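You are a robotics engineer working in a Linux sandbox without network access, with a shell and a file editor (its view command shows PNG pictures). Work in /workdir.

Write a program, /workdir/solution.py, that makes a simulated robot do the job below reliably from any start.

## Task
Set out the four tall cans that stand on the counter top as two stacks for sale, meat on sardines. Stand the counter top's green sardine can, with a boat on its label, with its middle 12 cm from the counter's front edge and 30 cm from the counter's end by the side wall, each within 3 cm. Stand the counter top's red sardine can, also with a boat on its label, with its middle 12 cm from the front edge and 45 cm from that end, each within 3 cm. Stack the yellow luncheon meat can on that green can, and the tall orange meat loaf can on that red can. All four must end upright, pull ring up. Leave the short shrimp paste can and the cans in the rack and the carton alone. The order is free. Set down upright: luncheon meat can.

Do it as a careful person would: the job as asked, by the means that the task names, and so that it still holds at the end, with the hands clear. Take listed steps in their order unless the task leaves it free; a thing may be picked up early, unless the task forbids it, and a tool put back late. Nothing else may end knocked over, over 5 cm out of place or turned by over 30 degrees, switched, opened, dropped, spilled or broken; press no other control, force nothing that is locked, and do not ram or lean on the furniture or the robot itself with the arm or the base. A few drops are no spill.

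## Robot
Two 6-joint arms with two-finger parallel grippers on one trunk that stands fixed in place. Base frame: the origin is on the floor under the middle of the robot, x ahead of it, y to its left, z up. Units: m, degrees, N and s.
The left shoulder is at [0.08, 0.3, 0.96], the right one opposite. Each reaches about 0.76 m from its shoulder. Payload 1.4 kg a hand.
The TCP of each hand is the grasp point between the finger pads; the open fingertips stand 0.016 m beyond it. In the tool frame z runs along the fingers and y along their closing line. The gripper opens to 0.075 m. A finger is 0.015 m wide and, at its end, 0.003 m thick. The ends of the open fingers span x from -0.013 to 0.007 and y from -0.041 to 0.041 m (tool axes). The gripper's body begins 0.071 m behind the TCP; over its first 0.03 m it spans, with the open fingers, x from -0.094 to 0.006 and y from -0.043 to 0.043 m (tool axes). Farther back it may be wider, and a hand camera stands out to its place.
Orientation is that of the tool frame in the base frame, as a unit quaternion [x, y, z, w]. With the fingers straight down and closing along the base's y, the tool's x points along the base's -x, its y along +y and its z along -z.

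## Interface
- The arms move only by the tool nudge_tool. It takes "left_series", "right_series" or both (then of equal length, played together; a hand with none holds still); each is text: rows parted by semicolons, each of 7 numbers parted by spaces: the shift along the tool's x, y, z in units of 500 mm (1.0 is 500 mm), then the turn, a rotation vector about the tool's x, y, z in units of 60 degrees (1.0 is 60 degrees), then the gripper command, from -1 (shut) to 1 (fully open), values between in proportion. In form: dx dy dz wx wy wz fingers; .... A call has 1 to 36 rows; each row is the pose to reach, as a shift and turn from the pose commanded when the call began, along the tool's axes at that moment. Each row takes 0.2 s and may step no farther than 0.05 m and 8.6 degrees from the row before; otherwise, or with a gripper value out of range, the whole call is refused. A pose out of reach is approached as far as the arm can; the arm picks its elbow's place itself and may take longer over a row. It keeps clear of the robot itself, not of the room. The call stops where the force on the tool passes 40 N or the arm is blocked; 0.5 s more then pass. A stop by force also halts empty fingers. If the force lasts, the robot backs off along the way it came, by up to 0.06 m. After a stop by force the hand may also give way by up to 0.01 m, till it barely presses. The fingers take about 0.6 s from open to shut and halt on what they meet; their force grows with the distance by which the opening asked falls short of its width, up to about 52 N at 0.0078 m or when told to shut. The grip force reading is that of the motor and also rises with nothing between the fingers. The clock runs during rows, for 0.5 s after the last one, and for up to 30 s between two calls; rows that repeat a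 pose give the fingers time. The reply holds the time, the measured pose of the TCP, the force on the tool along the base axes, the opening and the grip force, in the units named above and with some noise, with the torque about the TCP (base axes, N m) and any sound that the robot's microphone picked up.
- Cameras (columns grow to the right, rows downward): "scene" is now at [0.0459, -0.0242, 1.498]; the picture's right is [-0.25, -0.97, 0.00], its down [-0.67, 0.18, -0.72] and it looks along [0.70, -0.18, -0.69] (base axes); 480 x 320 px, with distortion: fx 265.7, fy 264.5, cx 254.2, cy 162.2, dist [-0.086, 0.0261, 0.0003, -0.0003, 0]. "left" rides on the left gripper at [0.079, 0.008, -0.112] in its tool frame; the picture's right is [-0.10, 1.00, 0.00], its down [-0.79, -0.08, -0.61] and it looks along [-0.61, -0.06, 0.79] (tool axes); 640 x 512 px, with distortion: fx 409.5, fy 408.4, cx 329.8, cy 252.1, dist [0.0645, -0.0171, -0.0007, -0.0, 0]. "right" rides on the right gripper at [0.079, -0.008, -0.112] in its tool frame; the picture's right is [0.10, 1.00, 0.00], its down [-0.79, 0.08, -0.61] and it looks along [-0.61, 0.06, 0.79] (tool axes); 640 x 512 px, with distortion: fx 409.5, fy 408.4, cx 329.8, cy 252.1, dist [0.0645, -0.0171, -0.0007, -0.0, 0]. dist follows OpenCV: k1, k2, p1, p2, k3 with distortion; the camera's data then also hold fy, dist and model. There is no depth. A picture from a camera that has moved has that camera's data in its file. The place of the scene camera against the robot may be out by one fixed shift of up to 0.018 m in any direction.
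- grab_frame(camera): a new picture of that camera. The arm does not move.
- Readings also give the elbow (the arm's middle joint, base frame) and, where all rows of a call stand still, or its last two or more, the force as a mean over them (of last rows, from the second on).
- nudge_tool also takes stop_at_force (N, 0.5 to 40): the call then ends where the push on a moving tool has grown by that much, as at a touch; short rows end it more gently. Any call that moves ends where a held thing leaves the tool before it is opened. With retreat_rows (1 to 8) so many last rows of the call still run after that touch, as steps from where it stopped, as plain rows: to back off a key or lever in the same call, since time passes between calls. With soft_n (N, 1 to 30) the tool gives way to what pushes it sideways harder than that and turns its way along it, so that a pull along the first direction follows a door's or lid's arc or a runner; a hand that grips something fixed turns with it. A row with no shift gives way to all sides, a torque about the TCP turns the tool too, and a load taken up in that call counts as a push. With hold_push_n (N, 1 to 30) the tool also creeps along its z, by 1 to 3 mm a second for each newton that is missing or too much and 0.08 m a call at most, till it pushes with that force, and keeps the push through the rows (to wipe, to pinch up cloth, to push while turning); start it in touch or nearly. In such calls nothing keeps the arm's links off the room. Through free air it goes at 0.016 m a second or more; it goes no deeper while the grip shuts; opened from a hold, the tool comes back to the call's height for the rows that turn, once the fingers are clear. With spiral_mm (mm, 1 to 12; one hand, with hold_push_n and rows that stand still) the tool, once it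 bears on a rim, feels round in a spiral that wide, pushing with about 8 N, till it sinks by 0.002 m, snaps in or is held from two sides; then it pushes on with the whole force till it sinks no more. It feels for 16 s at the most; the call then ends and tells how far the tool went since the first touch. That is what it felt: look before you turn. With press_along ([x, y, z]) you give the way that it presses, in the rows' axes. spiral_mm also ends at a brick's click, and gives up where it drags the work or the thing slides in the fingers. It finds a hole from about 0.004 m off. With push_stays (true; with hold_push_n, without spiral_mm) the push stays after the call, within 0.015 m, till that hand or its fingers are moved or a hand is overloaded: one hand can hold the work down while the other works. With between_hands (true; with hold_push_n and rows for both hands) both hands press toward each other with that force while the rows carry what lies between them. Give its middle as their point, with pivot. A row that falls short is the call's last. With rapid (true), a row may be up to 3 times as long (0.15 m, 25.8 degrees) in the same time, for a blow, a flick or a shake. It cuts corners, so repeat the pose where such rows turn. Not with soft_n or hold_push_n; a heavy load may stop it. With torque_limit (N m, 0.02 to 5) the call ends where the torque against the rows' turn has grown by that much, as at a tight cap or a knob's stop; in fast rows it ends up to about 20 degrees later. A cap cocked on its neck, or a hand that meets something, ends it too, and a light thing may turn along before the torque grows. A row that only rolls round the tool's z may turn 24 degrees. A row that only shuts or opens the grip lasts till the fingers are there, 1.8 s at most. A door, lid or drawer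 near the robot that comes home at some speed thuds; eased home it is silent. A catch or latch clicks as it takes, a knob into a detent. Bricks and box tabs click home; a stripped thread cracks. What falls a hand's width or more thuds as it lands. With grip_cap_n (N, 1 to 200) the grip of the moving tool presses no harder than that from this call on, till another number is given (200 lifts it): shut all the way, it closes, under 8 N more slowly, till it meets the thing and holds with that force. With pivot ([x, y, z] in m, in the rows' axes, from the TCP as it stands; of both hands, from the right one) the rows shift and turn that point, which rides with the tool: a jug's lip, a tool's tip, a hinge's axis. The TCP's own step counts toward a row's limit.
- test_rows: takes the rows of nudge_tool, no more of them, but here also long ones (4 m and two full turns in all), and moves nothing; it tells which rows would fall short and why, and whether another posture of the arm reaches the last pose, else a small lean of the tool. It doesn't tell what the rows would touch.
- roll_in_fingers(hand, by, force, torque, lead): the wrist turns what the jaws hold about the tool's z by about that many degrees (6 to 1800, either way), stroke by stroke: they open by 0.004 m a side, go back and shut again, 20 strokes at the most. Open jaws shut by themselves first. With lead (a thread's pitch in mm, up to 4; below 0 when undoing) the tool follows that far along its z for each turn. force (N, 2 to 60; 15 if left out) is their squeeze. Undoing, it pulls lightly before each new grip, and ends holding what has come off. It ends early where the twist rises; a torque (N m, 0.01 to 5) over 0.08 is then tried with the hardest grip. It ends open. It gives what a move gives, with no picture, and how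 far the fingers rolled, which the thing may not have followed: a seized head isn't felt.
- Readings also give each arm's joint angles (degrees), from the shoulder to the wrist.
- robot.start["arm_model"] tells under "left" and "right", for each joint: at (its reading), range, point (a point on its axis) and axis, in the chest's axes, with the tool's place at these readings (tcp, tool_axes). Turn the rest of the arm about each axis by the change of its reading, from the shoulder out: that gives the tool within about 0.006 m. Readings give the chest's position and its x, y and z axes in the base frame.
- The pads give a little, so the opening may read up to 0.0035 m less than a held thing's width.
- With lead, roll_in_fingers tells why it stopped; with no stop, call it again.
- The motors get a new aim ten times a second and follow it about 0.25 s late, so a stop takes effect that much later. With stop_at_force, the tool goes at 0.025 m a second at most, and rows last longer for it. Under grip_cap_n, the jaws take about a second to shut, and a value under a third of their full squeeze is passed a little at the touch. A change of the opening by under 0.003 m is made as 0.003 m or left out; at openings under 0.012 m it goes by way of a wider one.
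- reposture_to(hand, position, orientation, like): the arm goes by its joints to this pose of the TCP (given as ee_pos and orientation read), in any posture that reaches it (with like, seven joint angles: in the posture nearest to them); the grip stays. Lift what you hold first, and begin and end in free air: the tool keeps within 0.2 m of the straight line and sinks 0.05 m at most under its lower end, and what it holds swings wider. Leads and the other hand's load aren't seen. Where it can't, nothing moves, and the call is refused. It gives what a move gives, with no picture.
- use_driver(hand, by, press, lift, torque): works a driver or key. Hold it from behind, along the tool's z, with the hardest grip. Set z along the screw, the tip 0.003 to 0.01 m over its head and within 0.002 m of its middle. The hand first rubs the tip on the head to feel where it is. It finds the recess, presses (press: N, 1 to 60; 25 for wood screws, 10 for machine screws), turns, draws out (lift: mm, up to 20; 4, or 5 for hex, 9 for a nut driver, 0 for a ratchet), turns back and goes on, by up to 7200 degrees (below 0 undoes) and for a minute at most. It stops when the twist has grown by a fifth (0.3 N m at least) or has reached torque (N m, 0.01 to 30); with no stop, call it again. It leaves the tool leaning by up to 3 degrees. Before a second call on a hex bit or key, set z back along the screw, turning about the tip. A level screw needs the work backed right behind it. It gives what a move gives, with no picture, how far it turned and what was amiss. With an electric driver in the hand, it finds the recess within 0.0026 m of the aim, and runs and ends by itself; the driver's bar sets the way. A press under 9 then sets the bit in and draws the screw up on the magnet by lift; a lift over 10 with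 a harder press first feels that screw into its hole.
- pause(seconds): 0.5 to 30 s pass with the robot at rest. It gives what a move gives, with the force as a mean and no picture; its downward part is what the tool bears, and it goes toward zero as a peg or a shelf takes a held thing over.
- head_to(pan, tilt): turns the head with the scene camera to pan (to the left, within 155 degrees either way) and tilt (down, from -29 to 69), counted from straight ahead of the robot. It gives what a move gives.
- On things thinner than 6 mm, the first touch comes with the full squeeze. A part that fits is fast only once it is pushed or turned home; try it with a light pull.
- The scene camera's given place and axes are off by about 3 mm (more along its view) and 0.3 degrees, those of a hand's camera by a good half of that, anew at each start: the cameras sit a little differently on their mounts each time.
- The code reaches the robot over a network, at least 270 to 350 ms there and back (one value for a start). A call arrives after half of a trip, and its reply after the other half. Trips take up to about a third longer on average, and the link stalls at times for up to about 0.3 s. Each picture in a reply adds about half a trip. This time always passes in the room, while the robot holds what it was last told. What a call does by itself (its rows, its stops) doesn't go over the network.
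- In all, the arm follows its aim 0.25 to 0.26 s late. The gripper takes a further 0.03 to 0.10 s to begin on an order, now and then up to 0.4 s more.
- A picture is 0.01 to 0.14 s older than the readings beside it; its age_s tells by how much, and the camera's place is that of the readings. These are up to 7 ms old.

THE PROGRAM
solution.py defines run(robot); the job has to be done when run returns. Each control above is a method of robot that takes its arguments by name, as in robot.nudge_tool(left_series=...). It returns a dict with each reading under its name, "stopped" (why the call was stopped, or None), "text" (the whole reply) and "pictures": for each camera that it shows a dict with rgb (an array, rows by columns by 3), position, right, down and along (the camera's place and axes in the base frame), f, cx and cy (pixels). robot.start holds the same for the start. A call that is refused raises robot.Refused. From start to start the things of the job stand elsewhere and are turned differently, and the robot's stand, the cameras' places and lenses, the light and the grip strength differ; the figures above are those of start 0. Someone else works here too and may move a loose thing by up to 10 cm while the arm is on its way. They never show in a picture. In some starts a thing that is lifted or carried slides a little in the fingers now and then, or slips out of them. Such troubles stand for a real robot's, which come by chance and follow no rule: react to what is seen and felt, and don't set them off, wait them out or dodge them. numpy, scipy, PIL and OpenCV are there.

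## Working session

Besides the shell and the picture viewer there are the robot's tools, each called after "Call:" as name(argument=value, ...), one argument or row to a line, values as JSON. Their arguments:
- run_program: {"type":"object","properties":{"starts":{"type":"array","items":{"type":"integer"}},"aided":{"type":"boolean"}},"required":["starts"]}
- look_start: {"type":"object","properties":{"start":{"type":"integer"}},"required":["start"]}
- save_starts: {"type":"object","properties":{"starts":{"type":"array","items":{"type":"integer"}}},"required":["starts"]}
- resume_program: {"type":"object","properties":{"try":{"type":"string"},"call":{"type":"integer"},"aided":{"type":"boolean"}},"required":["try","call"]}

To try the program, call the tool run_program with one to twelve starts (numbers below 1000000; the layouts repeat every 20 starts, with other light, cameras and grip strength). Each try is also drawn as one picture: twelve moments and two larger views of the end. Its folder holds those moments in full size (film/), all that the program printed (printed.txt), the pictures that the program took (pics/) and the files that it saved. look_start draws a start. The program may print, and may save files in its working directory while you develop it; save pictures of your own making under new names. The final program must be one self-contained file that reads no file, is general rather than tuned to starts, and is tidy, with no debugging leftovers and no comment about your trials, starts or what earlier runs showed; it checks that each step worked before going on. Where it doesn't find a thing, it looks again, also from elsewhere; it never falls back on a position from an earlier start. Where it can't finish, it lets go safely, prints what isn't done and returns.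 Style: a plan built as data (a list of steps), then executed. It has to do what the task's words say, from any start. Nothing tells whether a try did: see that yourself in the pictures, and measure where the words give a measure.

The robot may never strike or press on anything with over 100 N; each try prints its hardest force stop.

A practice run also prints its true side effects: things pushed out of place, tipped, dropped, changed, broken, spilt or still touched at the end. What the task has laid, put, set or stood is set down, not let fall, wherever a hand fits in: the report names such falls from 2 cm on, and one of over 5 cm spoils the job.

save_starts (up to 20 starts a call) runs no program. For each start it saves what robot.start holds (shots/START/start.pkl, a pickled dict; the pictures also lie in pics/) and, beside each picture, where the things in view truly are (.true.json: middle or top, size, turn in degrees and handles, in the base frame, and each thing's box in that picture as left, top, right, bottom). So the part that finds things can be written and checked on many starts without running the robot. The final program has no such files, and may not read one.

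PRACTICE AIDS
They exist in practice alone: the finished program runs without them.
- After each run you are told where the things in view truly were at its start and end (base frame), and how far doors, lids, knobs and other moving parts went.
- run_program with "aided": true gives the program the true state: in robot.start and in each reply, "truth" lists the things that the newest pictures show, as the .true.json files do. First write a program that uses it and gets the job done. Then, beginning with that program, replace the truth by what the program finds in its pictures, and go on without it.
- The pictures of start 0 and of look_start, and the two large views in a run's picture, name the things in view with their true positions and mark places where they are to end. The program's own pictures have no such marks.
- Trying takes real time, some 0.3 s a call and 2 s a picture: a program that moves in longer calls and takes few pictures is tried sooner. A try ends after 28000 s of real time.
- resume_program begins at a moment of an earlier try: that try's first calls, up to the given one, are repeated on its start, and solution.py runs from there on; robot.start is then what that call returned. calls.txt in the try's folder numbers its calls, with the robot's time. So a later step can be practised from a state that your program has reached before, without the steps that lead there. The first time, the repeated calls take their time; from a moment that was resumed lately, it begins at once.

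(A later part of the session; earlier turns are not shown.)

View /workdir/my/a.png

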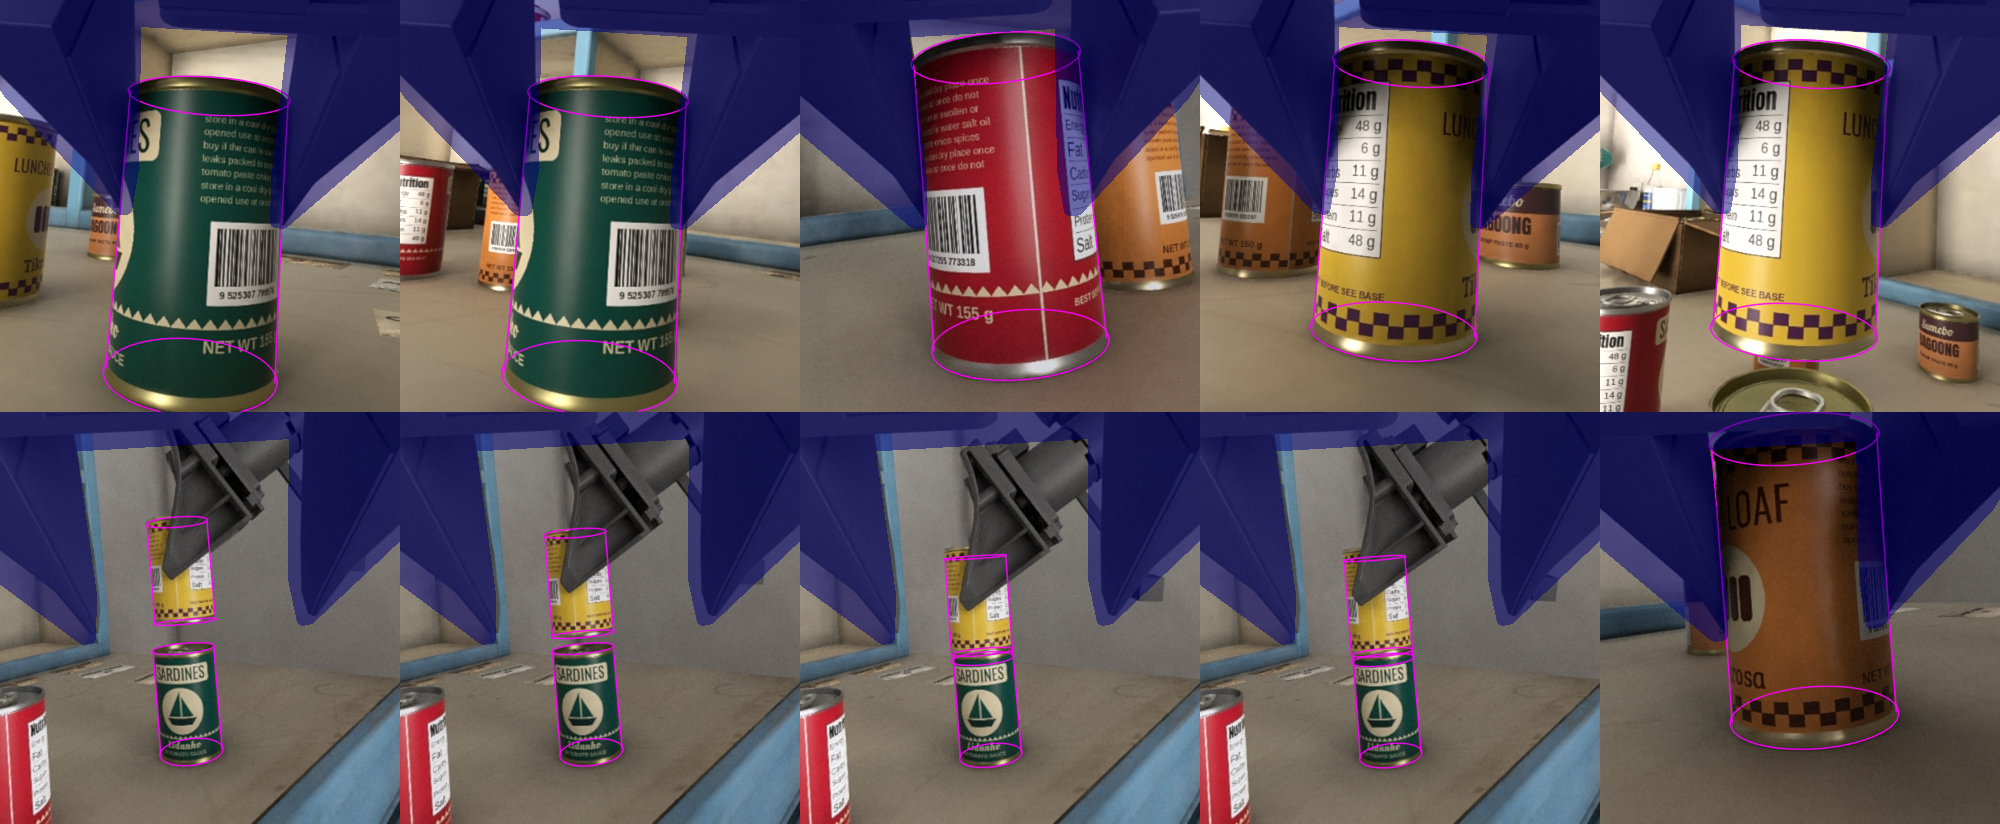

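```bash
cd /workdir && ls && cat src/a_head.py && cat src/b_vision.py
```

```text
my
pics
runs
shots
solution.py
src
start0
"""Set out four tall cans on the counter top as two stacks, meat on sardines.

The scene camera finds the counter's corner and the cans.  A hand takes each can
with its fingers slanting down, steered by its own camera; the other hand's
camera watches from the side while a can is stacked.  The counter is surveyed
after every move, and the first step of PLAN that does not hold is done next.
"""
from dataclasses import dataclass

import cv2
import numpy as np
from scipy.ndimage import map_coordinates
from scipy.optimize import least_squares
from scipy.spatial.transform import Rotation

UP = np.array([0.0, 0.0, 1.0])
COUNTER_Z = 0.92
EDGE_TRIM = 0.014       # the blue trim stands out this far before the beige top
RADIUS = 0.027          # of every can, at its rims
LABEL_RADIUS = 0.0263
LABEL_END = 0.040
RIM_RADIUS = 0.0265
RIM_END = 0.0437
HEIGHT = 0.0875         # of the tall cans
SHORT_HEIGHT = 0.054    # of the shrimp paste can

NAMES = {"green": "green sardine can", "red": "red sardine can",
         "yellow": "luncheon meat can", "orange": "meat loaf can"}
# Hue and its spread in degrees, least saturation.
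HUES = {"red": (-3, 15, 0.45), "yellow": (44, 11, 0.48), "orange": (24, 9, 0.50), "blue": (205, 35, 0.15)}

# Corners of a finger in the tool frame, y counted outward from its pad.
FINGER = np.array([[0.006, 0, 0.016], [0.006, 0.003, 0.016], [-0.010, 0, 0.012], [-0.010, 0.003, 0.012],
                   [0.006, 0.023, -0.039], [0.006, 0.025, -0.06], [0.006, 0, -0.06],
                   [-0.05, 0, -0.04], [-0.05, 0, -0.06], [-0.05, 0.025, -0.06]])


def unit(v):
    return v / np.maximum(np.linalg.norm(v, axis=-1, keepdims=True), 1e-9)


def heading(degrees):
    """Level unit vector(s) at that angle from the base's x."""
    a = np.radians(degrees)
    return np.stack([np.cos(a), np.sin(a), np.zeros_like(a)], axis=-1)


def ramp(x, low, high):
    return np.clip((x - low) / (high - low), 0.0, 1.0)


def lattice(*ranges):
    """All combinations of the ranges' values, one to a row."""
    return np.stack(np.meshgrid(*ranges, indexing="ij"), axis=-1).reshape(-1, len(ranges))


@dataclass
class Can:
    centre: np.ndarray
    axis: np.ndarray
    height: float = HEIGHT

    @property
    def upright(self):
        return abs(self.axis[2]) > 0.9

    @property
    def top(self):
        return self.centre + self.axis * self.height / 2

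    @property
    def foot(self):
        return self.centre - self.axis * self.height / 2

    def distance(self, points):
        """Distance of the points from the can's surface, below 0 inside it."""
        offset = points - self.centre
        along = offset @ self.axis
        radial = np.linalg.norm(offset - along[..., None] * self.axis, axis=-1) - RADIUS
        axial = np.abs(along) - self.height / 2
        return (np.hypot(np.maximum(radial, 0), np.maximum(axial, 0))
                + np.minimum(np.maximum(radial, axial), 0))


def standing(xy, level=0, height=HEIGHT):
    return Can(np.array([xy[0], xy[1], COUNTER_Z + level * HEIGHT + height / 2]), UP, height)


@dataclass
class Counter:
    """The counter top, measured from its front corner by the side wall."""
    corner: np.ndarray
    inward: np.ndarray
    lengthwise: np.ndarray

    def point(self, from_front, from_end):
        return (self.corner + np.multiply.outer(from_front, self.inward)
                + np.multiply.outer(from_end, self.lengthwise))

    def measure(self, points):
        return (points - self.corner) @ self.inward, (points - self.corner) @ self.lengthwise


# ---------------------------------------------------------------- seeing

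class View:
    """One picture with its camera model, white-balanced by balance()."""

    def __init__(self, picture):
        self.picture = picture
        self.position = np.array(picture["position"], float)
        self.axes = np.array([picture[k] for k in ("right", "down", "along")], float)
        self.rgb = np.asarray(picture["rgb"], np.float32) / 255
        self.smooth = self.hsv = None

    def balance(self, seen, true):
        """Take out the colour cast, given how a known colour came out."""
        gain = np.asarray(true) / np.maximum(seen, 1e-3)
        self.rgb = self.rgb * (gain / gain.mean()).astype(np.float32)
        self.smooth = cv2.GaussianBlur(self.rgb, (0, 0), 0.6)
        self.hsv = cv2.cvtColor(self.smooth, cv2.COLOR_RGB2HSV)

    def project(self, points):
        local = (points - self.position) @ self.axes.T
        depth = np.maximum(local[..., 2], 1e-3)
        x, y = np.clip(local[..., 0] / depth, -1.8, 1.8), np.clip(local[..., 1] / depth, -1.8, 1.8)
        k1, k2, p1, p2, k3 = self.picture.get("dist", np.zeros(5))
        r2 = x * x + y * y
        bend = 1 + r2 * (k1 + r2 * (k2 + r2 * k3))
        u = x * bend + 2 * p1 * x * y + p2 * (r2 + 2 * x * x)
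        v = y * bend + 2 * p2 * x * y + p1 * (r2 + 2 * y * y)
        return np.stack([self.picture["f"] * u + self.picture["cx"],
                         self.picture.get("fy", self.picture["f"]) * v + self.picture["cy"]], axis=-1)

    @staticmethod
    def read(image, pixels):
        """The image's values at those pixels; 0 outside it."""
        where = [pixels[..., 1], pixels[..., 0]]
        if image.ndim == 2:
            return map_coordinates(image, where, order=1)
        return np.stack([map_coordinates(image[..., c], where, order=1) for c in range(3)], axis=-1)

    def visible(self, points, pixels):
        return self.read(np.ones(self.rgb.shape[:2], np.float32), pixels) > 0.99

    def like(self, name):
        """How well each pixel has that colour, from 0 to 1."""
        if name == "green":
            r, g, b = np.moveaxis(self.smooth, -1, 0)
            return ramp((g - r) / (g + r + 0.05), 0.0, 0.09) * ramp((g - b) / (g + b + 0.05), -0.025, 0.01)
        hue, spread, least_saturation = HUES[name]
        off = np.abs((self.hsv[..., 0] - hue + 180) % 360 - 180) / spread
        return (ramp(off, 1.15, 0.7) * ramp(self.hsv[..., 1], least_saturation - 0.07, least_saturation + 0.09)
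                * ramp(self.hsv[..., 2], 0.03, 0.07))

    def on_can(self, centres, axes, local):
        """Points of cans, given as (toward the camera, sideways, along the axis)."""
        axes = np.broadcast_to(axes, centres.shape)
        side = unit(np.cross(axes, self.position - centres))
        frames = np.stack([np.cross(side, axes), side, axes], axis=-2)
        return centres[..., None, :] + local @ frames

    def mean_on_can(self, image, centres, axes, local):
        """Mean of the image over such points; hidden points count as 0 once they are many."""
        points = self.on_can(centres, axes, local)
        pixels = self.project(points)
        seen = self.visible(points, pixels)
        return (self.read(image, pixels) * seen).sum(-1) / np.maximum(seen.sum(-1), 0.6 * len(local))


def wall_points(across, heights):
    """Points on the half of a can's wall that faces the camera."""
    s, h = lattice(across, heights).T
    return np.stack([LABEL_RADIUS * np.sqrt(1 - s * s), LABEL_RADIUS * s, h], axis=-1)


def climb(score, start, steps, halvings):
    """Best parameters near start, by a pattern search with shrinking steps."""
    best, steps = np.array(start, float), np.array(steps, float)
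    moves = lattice(*[[0, -1, 1] if s else [0] for s in steps])
    for _ in range(8 * halvings):
        values = score(best + moves * steps)
        pick = np.argmax(values)
        best = best + moves[pick] * steps
        if pick == 0:
            steps, halvings = steps / 2, halvings - 1
            if halvings == 0:
                break
    return best, values[pick]


class SceneView(View):
    """A picture of the scene camera, which looks down on the counter."""
    BEIGE = np.array([0.61, 0.535, 0.445])

    def __init__(self, picture):
        super().__init__(picture)
        patch = self.project(lattice(np.linspace(0.42, 0.72, 20), np.linspace(-0.2, 0.3, 30), [COUNTER_Z]))
        self.balance(np.median(self.read(self.rgb, patch), axis=0), self.BEIGE)
        top = np.median(self.read(self.rgb, patch), axis=0)
        ratio = np.log(np.maximum(self.rgb, 0.02) / top)
        brightness = ratio.mean(-1)
        tint = np.linalg.norm(ratio - brightness[..., None], axis=-1)
        self.bare = ramp(tint, 0.20, 0.08) * ramp(brightness, -0.55, -0.30) * ramp(brightness, 0.38, 0.25)
        self.white = ramp(brightness, 0.10, 0.28)

    def find_counter(self):
        """The front edge is where beige meets the blue trim; the end is where the beige stops."""
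        blue = self.like("blue")
        ys = np.linspace(-0.22, 0.30, 60)

        def front_match(lines):
            edge = np.stack(np.broadcast_arrays(lines[:, :1] + lines[:, 1:] * ys, ys, COUNTER_Z), axis=-1)
            total = 0
            for gap in (0.003, 0.007, 0.012):
                inner, outer = self.project(edge + [gap, 0, 0]), self.project(edge - [gap, 0, 0])
                total = total + (self.read(blue, outer) - self.read(blue, inner)).mean(-1) / 3
            return total + self.read(self.bare, self.project(edge + [0.05, 0, 0])).mean(-1)

        lines = lattice(np.arange(0.2, 0.55, 0.004), np.arange(-0.2, 0.21, 0.02))
        (x0, slope), front_quality = climb(front_match, lines[np.argmax(front_match(lines))], (0.002, 0.01), 4)
        inward, lengthwise = unit(np.array([1, -slope, 0])), unit(np.array([slope, 1, 0]))
        front = Counter(np.array([x0, 0, COUNTER_Z]), inward, lengthwise)

        ends = np.arange(-0.60, -0.15, 0.001)
        strip = front.point(*lattice(np.linspace(0.02, 0.45, 50), ends).T).reshape(50, len(ends), 3)
        pixels = self.project(strip)
        shade, bare = np.log(self.read(self.rgb, pixels) + 0.03), self.read(self.bare, pixels)
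        step = np.linalg.norm(np.roll(shade, -4, 1) - np.roll(shade, 4, 1), axis=-1)
        end_match = (np.tanh(step / 0.2) * np.roll(bare, -14, 1) * np.roll(self.visible(strip, pixels), 6, 1)).mean(0)
        end_match[:15] = end_match[-15:] = 0
        peak = np.argmax(end_match)
        near = slice(max(peak - 8, 0), peak + 9)
        end = np.average(ends[near], weights=np.maximum(end_match[near] - 0.7 * end_match[peak], 0) + 1e-9)
        if front_quality < 1.1 or end_match[peak] < 0.3:
            return None
        return Counter(front.point(-EDGE_TRIM, end), inward, lengthwise)

    def can_match(self, colour, centres, axes, height, label):
        """High where the label, a metal end and bare counter around both fit a can there."""
        axes = np.broadcast_to(axes, centres.shape)
        axes = axes * np.sign(((self.position - centres) * axes).sum(-1, keepdims=True) + 1e-9)
        half = np.array([0, 0, height / 2])
        near = heading(np.linspace(-70, 70, 7))
        far = near * [-1, 1, 0]
        heights = np.linspace(-0.9, 0.9, 6) * half[2]
        wall = wall_points(np.linspace(-0.85, 0.85, 7), np.linspace(label[0] + 0.003, label[1] - 0.003, 7))
        lid = np.vstack([far * 0.021, far * 0.010, near * 0.016]) + half
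        rim = np.vstack([far * 0.024 + half, wall_points([-0.87, 0.87], heights), near * 0.026 - 0.9 * half])
        around = np.vstack([far * 0.033 + half, far * 0.037 + half, near * 0.034 - half,
                            lattice([0.0], [-0.032, 0.032], heights)])

        def mean(image, local):
            return self.mean_on_can(image, centres, axes, local)

        coloured = mean(colour, wall)
        printed = mean(np.maximum(colour, self.white), wall)
        shape = 0.5 * (mean(self.bare, around) - mean(self.bare, rim))
        return (printed + shape) * ramp(coloured, 0.03, 0.2) - 0.7 * (mean(colour, around) + mean(colour, lid))

    def search(self, colour, counter, height=HEIGHT, label=(-0.040, 0.040)):
        """The best matches of a can that stands on the counter, stands on a can, or lies."""
        def placed(p, z, lying):
            return np.c_[p[:, :2], np.full(len(p), z)], heading(p[:, 2]) if lying else UP

        def best(trials, z, lying):
            def match(p):
                return self.can_match(colour, *placed(p, z, lying), height, label)
            found, quality = climb(match, trials[np.argmax(match(trials))], (0.003, 0.003, 7 * lying), 4)
            centres, axes = placed(found[None], z, lying)
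            return Can(centres[0], axes[0] if lying else UP, height), quality

        amount = cv2.GaussianBlur(colour, (0, 0), 4) * cv2.GaussianBlur(self.bare, (0, 0), 12)
        spots = counter.point(*lattice(np.arange(0, 0.53, 0.008), np.arange(0, 0.80, 0.008)).T)

        def seeds(z, count, turns):
            order = np.argsort(-self.read(amount, self.project(spots * [1, 1, 0] + z * UP)))[:count]
            return np.vstack([np.c_[spots[order, :2], np.full(count, turn)] for turn in turns])

        low, high, lying = COUNTER_Z + height / 2, COUNTER_Z + HEIGHT + height / 2, COUNTER_Z + RADIUS
        return [best(seeds(low, 900, [0]), low, False), best(seeds(high, 900, [0]), high, False),
                best(seeds(lying, 400, range(0, 180, 20)), lying, True)]


class HandView(View):
    """A picture of a hand's camera.  Places in it are in the frame of that hand's readings."""
    BODY_GREY = np.array([1.0, 0.945, 0.92])

    def __init__(self, picture, tcp, tool, opening):
        super().__init__(picture)
        self.tcp, self.tool, self.half_opening = tcp, tool, opening / 2
        self.fingers, self.body = np.zeros((2,) + self.rgb.shape[:2], np.float32)
        for side in (-1, 1):
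            self.paint(self.fingers, (FINGER + [0, self.half_opening, 0]) * [1, side, 1])
        self.paint(self.body, lattice([0.007, -0.02], [-0.07, 0.07], [-0.062, -0.09]))
        plate = lattice([0.006], np.linspace(-0.02, 0.02, 30), np.linspace(-0.080, -0.072, 8))
        self.balance(np.median(self.read(self.rgb, self.project(tcp + plate @ tool.T)), axis=0), self.BODY_GREY)
        self.coarse_edges, self.fine_edges = self.edge_tensor(1.8), self.edge_tensor(0.9)

    def paint(self, mask, corners):
        hull = cv2.convexHull(np.round(self.project(self.tcp + corners @ self.tool.T)).astype(np.int32))
        cv2.fillConvexPoly(mask, hull, 1)
        cv2.polylines(mask, [hull], True, 1, 7)

    def visible(self, points, pixels):
        between_fingers = np.abs((points - self.tcp) @ self.tool[:, 1]) < self.half_opening + 0.002
        return (super().visible(points, pixels) & (self.read(self.body, pixels) < 0.5)
                & (between_fingers | (self.read(self.fingers, pixels) < 0.5)))

    def edge_tensor(self, blur):
        """Products of the colour gradients (uu, uv, vv), relative to the brightness around."""
        smooth = cv2.GaussianBlur(self.rgb, (0, 0), blur)
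        level = (cv2.GaussianBlur(self.rgb, (0, 0), 9).mean(-1, keepdims=True) + 0.15) / np.hypot(blur, 1)
        dv, du = np.gradient(smooth, axis=(0, 1)) / level
        return np.stack([(du * du).sum(-1), (du * dv).sum(-1), (dv * dv).sum(-1)], axis=-1)

    def label_maps(self, name):
        """The label's colour, and the same with the print on it filled in."""
        colour = self.like(name)
        patches = cv2.morphologyEx((colour > 0.5).astype(np.uint8), cv2.MORPH_OPEN, np.ones((2, 2), np.uint8))
        filled = np.zeros_like(colour)
        for contour in cv2.findContours(patches, cv2.RETR_EXTERNAL, cv2.CHAIN_APPROX_SIMPLE)[0]:
            cv2.fillConvexPoly(filled, cv2.convexHull(contour), 1)
        return colour, cv2.GaussianBlur(0.3 * colour + 0.7 * filled, (0, 0), 1)

    def label_match(self, maps, centres, axes):
        """High where the colour fills a can's label and ends at its border."""
        colour, filled = maps
        across, heights = np.linspace(-0.87, 0.87, 6), np.linspace(-0.037, 0.037, 7)
        beside = lattice([0.003], RADIUS * np.array([-1.35, -1.1, 1.1, 1.35]), heights)
        beyond = wall_points(across, [-0.056, -0.047, -0.043, 0.043, 0.047, 0.056])
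        return (self.mean_on_can(filled, centres, axes, wall_points(across, heights))
                - 0.6 * self.mean_on_can(colour, centres, axes, beside)
                - 0.6 * self.mean_on_can(colour, centres, axes, beyond))

    def edge_match(self, tensor, centres, axes):
        """Mean edge strength along a can's two sides, its label's ends and its rims."""
        count = 14
        sight = self.position - centres
        height = (sight * axes).sum(-1)[:, None]
        grazing = np.arccos(np.clip(LABEL_RADIUS / np.linalg.norm(np.cross(axes, sight), axis=-1), 0, 1))[:, None]
        arc, ones = np.radians(np.linspace(-62, 62, count)), np.ones((len(centres), count))
        curves = [(side * grazing, LABEL_RADIUS, np.linspace(-0.038, 0.038, count)) for side in (-1, 1)]
        for end in (-1, 1):
            curves.append((arc, LABEL_RADIUS, end * LABEL_END))
            curves.append((arc + np.pi * (end * height > HEIGHT / 2), RIM_RADIUS, end * RIM_END))
        local = np.stack([np.stack([r * np.cos(a) * ones, r * np.sin(a) * ones, h * ones], axis=-1)
                          for a, r, h in curves], axis=1)
        points = self.on_can(centres, axes, local.reshape(len(centres), -1, 3)).reshape(local.shape)
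        pixels = self.project(points)
        tu, tv = np.moveaxis(unit(np.gradient(pixels, axis=-2)), -1, 0)
        uu, uv, vv = np.moveaxis(self.read(tensor, pixels), -1, 0)
        crossing = np.sqrt(np.maximum(tv * tv * uu - 2 * tu * tv * uv + tu * tu * vv, 0))
        running = np.sqrt(np.maximum(tu * tu * uu + 2 * tu * tv * uv + tv * tv * vv, 0))
        strength = (crossing - running) / (crossing + running + 0.2)
        strength = np.where(self.visible(points, pixels), strength, 0.2).mean(-1)
        return strength @ np.array([0.27, 0.27, 0.115, 0.115, 0.115, 0.115])

    def fit(self, name, expected, shifts, swings, reaches, swing_reaches):
        """Best pose of a can that may differ from the expected one by these shifts and swings."""
        maps = self.label_maps(name)
        distance = np.linalg.norm(expected.centre - self.position)
        pixel = distance / self.picture["f"]

        def poses(p):
            turn = Rotation.from_rotvec(np.radians(p[:, 3:]) @ swings)
            return expected.centre + p[:, :3] @ shifts, turn.apply(expected.axis)

        def penalty(p):
            return 0.02 * ((p[:, 3:] / np.maximum(swing_reaches, 1e-3)) ** 2).sum(-1)

        def by_colour(p):
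            return self.label_match(maps, *poses(p)) - penalty(p)

        def by_edges(tensor):
            return lambda p: self.edge_match(tensor, *poses(p)) + 0.3 * self.label_match(maps, *poses(p)) - penalty(p)

        def grid(spans, steps):
            return lattice(*[step * np.arange(-round(span / step), round(span / step) + 1)
                             for span, step in zip(spans, steps)])

        free = np.r_[reaches, swing_reaches] > 0
        trials = grid(np.r_[reaches, swing_reaches[0] * 0.6, 0], (0.07 * distance, 0.006, 0.008, 8, 1))
        start, _ = climb(by_colour, trials[np.argmax(by_colour(trials))],
                         free * (0.03 * distance, 0.002, 0.003, 3, 0), 2)
        trials = start + grid(free * (0.06 * distance, 2 * pixel + 0.001, 0.007, 3, 0),
                              (0.02 * distance, 1.5 * pixel, 0.0012, 1.5, 1))
        values = by_edges(self.coarse_edges)(trials)
        steps = free * np.array([0.008 * distance, pixel, pixel, 0.8, 2])
        results = []
        for _ in range(4):
            start = trials[np.argmax(values)]
            values[(np.abs(trials - start)[:, [0, 2]] < (0.03 * distance, 0.002)).all(-1)] = -1
            start, _ = climb(by_edges(self.coarse_edges), start, steps, 1)
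            results.append(climb(by_edges(self.fine_edges), start, steps / 2, 3))
        centres, axes = poses(max(results, key=lambda result: result[1])[0][None])
        self.last = Can(centres[0], axes[0]), self.label_match(maps, centres, axes)[0], self.edge_match(self.fine_edges, centres, axes)[0]
        sure = self.label_match(maps, centres, axes)[0] > 0.4 and self.edge_match(self.fine_edges, centres, axes)[0] > 0.25
        return Can(centres[0], axes[0]) if sure else None

    def locate(self, name, expected, reach):
        """The can of that colour within about reach of where it is expected, or None."""
        along = unit(expected.centre - self.position)
        side = unit(np.cross(expected.axis, along))
        return self.fit(name, expected, np.array([along, side, np.cross(along, side)]), np.array([along, side]),
                        (reach, reach, reach), (6, 4))

    def locate_held(self, name, expected):
        """The can between the shut fingers, where it can only slide and swing in their plane."""
        closing = self.tool[:, 1]
        centre = expected.centre - closing * ((expected.centre - self.tcp) @ closing)
        axis = unit(expected.axis - closing * (expected.axis @ closing))
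        along = unit(np.cross(closing, np.cross(centre - self.position, closing)))
        return self.fit(name, Can(centre, axis), np.array([along, closing, np.cross(along, closing)]),
                        np.array([closing, along]), (0.012, 0.002, 0.024), (14, 1))
```

```bash
cd /workdir && cat my/kin.py my/explib.py my/exp3.py my/build.sh; ls my runs
```

```text
import numpy as np, pickle
from scipy.spatial.transform import Rotation as Rot
class Arm:
    def __init__(s, start, hand):
        m=start['arm_model'][hand]; k=[i for i,a in enumerate(m['axis']) if np.linalg.norm(a)>0.5]
        s.k=k
        s.at=np.radians(np.array(m['at'])[k]); s.rng=np.radians(np.array(m['range'])[k])
        c=np.array(start['chest position'])
        s.pt=np.array(m['point'])[k]+c; s.ax=np.array(m['axis'])[k]; s.ax/=np.linalg.norm(s.ax,axis=1)[:,None]
        s.tcp=np.array(m['tcp'])+c; s.R0=Rot.from_matrix(np.array(m['tool_axes']).T).as_matrix()
    def fk(s,q):
        R=np.eye(3); t=np.zeros(3); P=[];A=[]
        for i in range(6):
            P.append(R@s.pt[i]+t); A.append(R@s.ax[i])
            Ri=Rot.from_rotvec(s.ax[i]*(q[i]-s.at[i])).as_matrix()
            t=t+R@(s.pt[i]-Ri@s.pt[i]); R=R@Ri
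        return R@s.tcp+t, R@s.R0, np.array(P), np.array(A)
    def ik(s,p,R,q=None):
        q=s.at.copy() if q is None else q.copy()
        for it in range(60):
            pp,RR,P,A=s.fk(q)
            e=np.r_[p-pp,0.2*Rot.from_matrix(R@RR.T).as_rotvec()]
            if np.linalg.norm(e)<2e-4: return q
            J=np.vstack([np.cross(A,pp-P).T,0.2*A.T])
            d=np.linalg.solve(J.T@J+1e-4*np.eye(6),J.T@e)
            d*=min(1,0.4/np.abs(d).max())
            q=np.clip(q+d,s.rng[:,0],s.rng[:,1])
        return None
def ori(az,pitch):
    a,t=np.radians([az,pitch])
    h=np.array([np.cos(a),np.sin(a),0]); u=np.array([0,0,1.])
    z=h*np.sin(t)-u*np.cos(t); x=-h*np.cos(t)-u*np.sin(t)
    return np.c_[x,np.cross(z,x),z]
if __name__=='__main__':
    st=pickle.load(open('shots/0/start.pkl','rb'))
    for hand,pts in (('right',[(0.645,-0.008,0.98),(0.645,-0.008,1.10),(0.6,-0.169,0.98),(0.508,-0.018,1.10),(0.408,-0.068,0.98),(0.458,0.032,1.1),(0.644,0.132,0.98)]),('left',[(0.644,0.132,0.98),(0.614,0.021,0.98),(0.614,0.021,1.1),(0.508,0.032,1.1),(0.525,0.25,0.98),(0.408,0.082,0.98)])):
        A=Arm(st,hand)
        for p in pts:
            print(hand,p)
            for pitch in (15,25,35,45,55):
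                row=[]
                for az in range(-90,91,15):
                    q=A.ik(np.array(p),ori(az,pitch))
                    row.append('  . ' if q is None else '%4d'%np.degrees(q[2]))
                print('  ',pitch,''.join(row))
import numpy as np, pickle, os, time
from scipy.spatial.transform import Rotation as Rot
def ori(az,pitch):
    a,t=np.radians([az,pitch])
    h=np.array([np.cos(a),np.sin(a),0]); u=np.array([0,0,1.])
    z=h*np.sin(t)-u*np.cos(t); x=-h*np.cos(t)-u*np.sin(t)
    return np.c_[x,np.cross(z,x),z]
class X:
    def __init__(s,robot):
        s.r=robot; s.s=dict(robot.start); s.g={'left':1,'right':1}; s.log=[('start',robot.start)]
    def take(s,tag,rep):
        s.s.update(rep); s.log.append((tag,rep)); return rep
    def pose(s,h):
        return np.array(s.s[h+'_ee_pos']), Rot.from_quat(s.s[h+'_orientation']).as_matrix()
    def move(s,h,p,R,tag='',step=0.03,hold=1,**kw):
        p0,R0=s.pose(h); d=R0.T@(np.array(p)-p0); w=Rot.from_matrix(R0.T@R).as_rotvec()
        n=int(max(1,np.ceil(np.linalg.norm(d)/step),np.ceil(np.degrees(np.linalg.norm(w))/6)))
        fr=[(k+1)/n for k in range(n)]+[1]*hold
        rows=';'.join(' '.join('%.5f'%v for v in np.r_[d*f/0.5,np.degrees(w)*f/60,s.g[h]]) for f in fr)
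        rep=s.take(tag,s.r.nudge_tool(**{h+'_series':rows},**kw)); rep['cmd']=(h,d,w)
        p1,R1=s.pose(h)
        s.pr(tag,h,'t',rep['time_s'],'err mm',np.round((p1-p)*1000,1),'deg',np.round(np.degrees(Rot.from_matrix(R1@R.T).as_rotvec()),1),'F',rep[h+'_contact_force'],'stop',rep['stopped'],list(rep.get('pictures',{})), rep[h+'_opening'],rep[h+'_joint angles'])
        return rep
    def grip(s,h,g,tag='',n=5,**kw):
        s.g[h]=g
        rep=s.take(tag,s.r.nudge_tool(**{h+'_series':';'.join(['0 0 0 0 0 0 %f'%g]*n)},**kw))
        s.pr(tag,h,rep[h+'_opening'],rep[h+'_grip_force'],rep[h+'_ee_pos'],rep[h+'_contact_force'],rep['stopped'])
    def snap(s,c,tag=''):
        return s.take(tag+':'+c,s.r.grab_frame(camera=c))
    def save(s):
        pickle.dump(s.log,open('log.pkl','wb'))
    def pr(s,*a):
        open('moves.txt','a').write(' '.join(map(str,a))+'\n')
UP=np.array([0,0,1.])
def hv(az): return np.array([np.cos(np.radians(az)),np.sin(np.radians(az)),0])
def run(robot):
    x=X(robot)
    T=[t for t in robot.start['truth']]
    boats=sorted([t for t in T if t['name'].startswith('boat')],key=lambda t:t['centre'][1])
    cans={'green':boats[0],'red':boats[1],'yellow':[t for t in T if t['name'].startswith('lunch')][0],'orange':[t for t in T if t['name'].startswith('meat')][0]}
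    pos={k:np.array(v['centre']) for k,v in cans.items()}
    tilt={k:0 for k in cans}
    fl=[t for t in T if 'front flap' in t['name']]; ct=[t for t in T if t['name']=='counter top']
    c=np.array(ct[0]['top'][:2]) if ct else np.array(fl[0]['centre'][:2])-[0.023,0.25]
    goal={'green':np.r_[c+[-0.162,-0.318],0.964],'red':np.r_[c+[-0.162,-0.168],0.964]}
    held=[None]
    def upd(tag=''):
        for t in x.s['truth']:
            n=t['name']
            if n.startswith('boat'): k=min(('green','red'),key=lambda k:np.linalg.norm(pos[k]-t['centre']))
            elif n.startswith('lunch'): k='yellow'
            elif n.startswith('meat'): k='orange'
            else: continue
            if np.linalg.norm(pos[k]-t['centre'])>0.0015 or tilt[k]!=t['tilt']:
                (x.pr if k==held[0] else print)('   TRUE',tag,k,pos[k],'->',t['centre'],t['tilt'])
            pos[k]=np.array(t['centre']); tilt[k]=t['tilt']
    class Lost(Exception): pass
    def mv(h,p,R,tag,**kw):
        r=x.move(h,p,R,tag,**kw)
        if r['stopped']:
            print('STOP',tag,r['stopped'][:70],r[h+'_ee_pos'],r['time_s']); held[0]=None
        upd(tag)
        if r['stopped']: raise Lost()
        if held[0]:
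            p1,R1=x.pose(h); rel=R1.T@(pos[held[0]]-p1)
            if last[0] is not None and np.linalg.norm(rel-last[0])>0.004: print('   slide',tag,np.round(R1@(rel-last[0])*1000),tilt[held[0]])
            last[0]=rel
    last=[None]
    sg={'right':1,'left':-1}
    def park(h): x.move(h,[0.31,-0.30*sg[h],1.09],ori(10*sg[h],55),'park')
    try:
        for h in sg:
            p,R=x.pose(h)
            if p[2]<0.99: x.move(h,[p[0],p[1],1.0],R,'up')
            park(h)
        todo=[('green','right',None),('red','left',None),('yellow','right','green'),('orange','left','red')]
        n=0
        while todo and n<8:
            n+=1
            k,h,base=todo[0]
            if tilt[k]>20:
                print('LYING',k); x.snap('scene','lying'); todo.pop(0); continue
            az=sg[h]*(42 if base else 25); a=hv(az); R=ori(az,57); z=R[:,2]
            p0=pos[k].copy(); g=p0+0.008*UP+0.006*a
            try:
                moved=False
                for d in (0.19,0.15,0.11,0.08,0.05,0.025,0,0):
                    mv(h,g-d*z,R,k+'-d%.0f'%(d*1000),step=0.02)
                    if d==0.15 and n==1: x.snap(h,'see'); x.snap('scene','see')
                    if np.linalg.norm(pos[k]-p0)>0.01: moved=True; break
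                if moved:
                    mv(h,g-0.15*z,R,'back'); continue
                x.grip(h,-1,k+'-shut'); held[0]=k; last[0]=None
                p,R=x.pose(h); off=p-pos[k]
                mv(h,p+0.03*UP,R,k+'-lift',step=0.015); mv(h,p+0.03*UP,R,k+'-lift',step=0.015)
                if base:
                    mv(h,p-0.03*a+0.07*UP,R,k+'-lift2',step=0.02)
                    mv(h,p-0.05*a+0.11*UP,R,k+'-lift3',step=0.02)
                    t=pos[base]+0.088*UP
                else:
                    t=goal[k]
                    mv(h,p-0.05*a+0.03*UP,R,k+'-lift2',step=0.02)
                mv(h,t+off+0.025*UP,R,k+'-over',step=0.02)
                for gap in (0.012,0.006,0.002,-0.003):
                    if base: t=pos[base]+0.088*UP
                    p,R=x.pose(h); mv(h,p+t+gap*UP-pos[k],R,k+'-near',step=0.01)
                x.grip(h,1,k+'-open'); upd('open'); held[0]=None
                p,R=x.pose(h)
                mv(h,p-0.11*z,R,k+'-out',step=0.02)
                todo.pop(0)
            except Lost:
                x.grip(h,1,k+'-open'); p,R=x.pose(h); upd('lost')
                x.move(h,p-0.08*z,R,k+'-out',step=0.02)
                park(h); x.snap('scene','lost'); upd('lost2')
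                continue
            park(h)
        x.snap('scene','end')
    finally:
        x.save()
cd /workdir; cat src/[a-z]_*.py > my/sol.py
my:
a.png
build.sh
cols.py
exp2.py
exp3.py
explib.py
kin.py
lag.py
m0.png
m12.png
m16.png
m4.png
m8.png
maps.py
sheet.py
sol.py
t_hand.py
t_scene.py
tri.py
vis.py
z.png
zoom.py

runs:
002_start1
003_start1
004_start4
005_start0
005_start10
005_start2
005_start3
005_start5
005_start7
005_start8
005_start9
```

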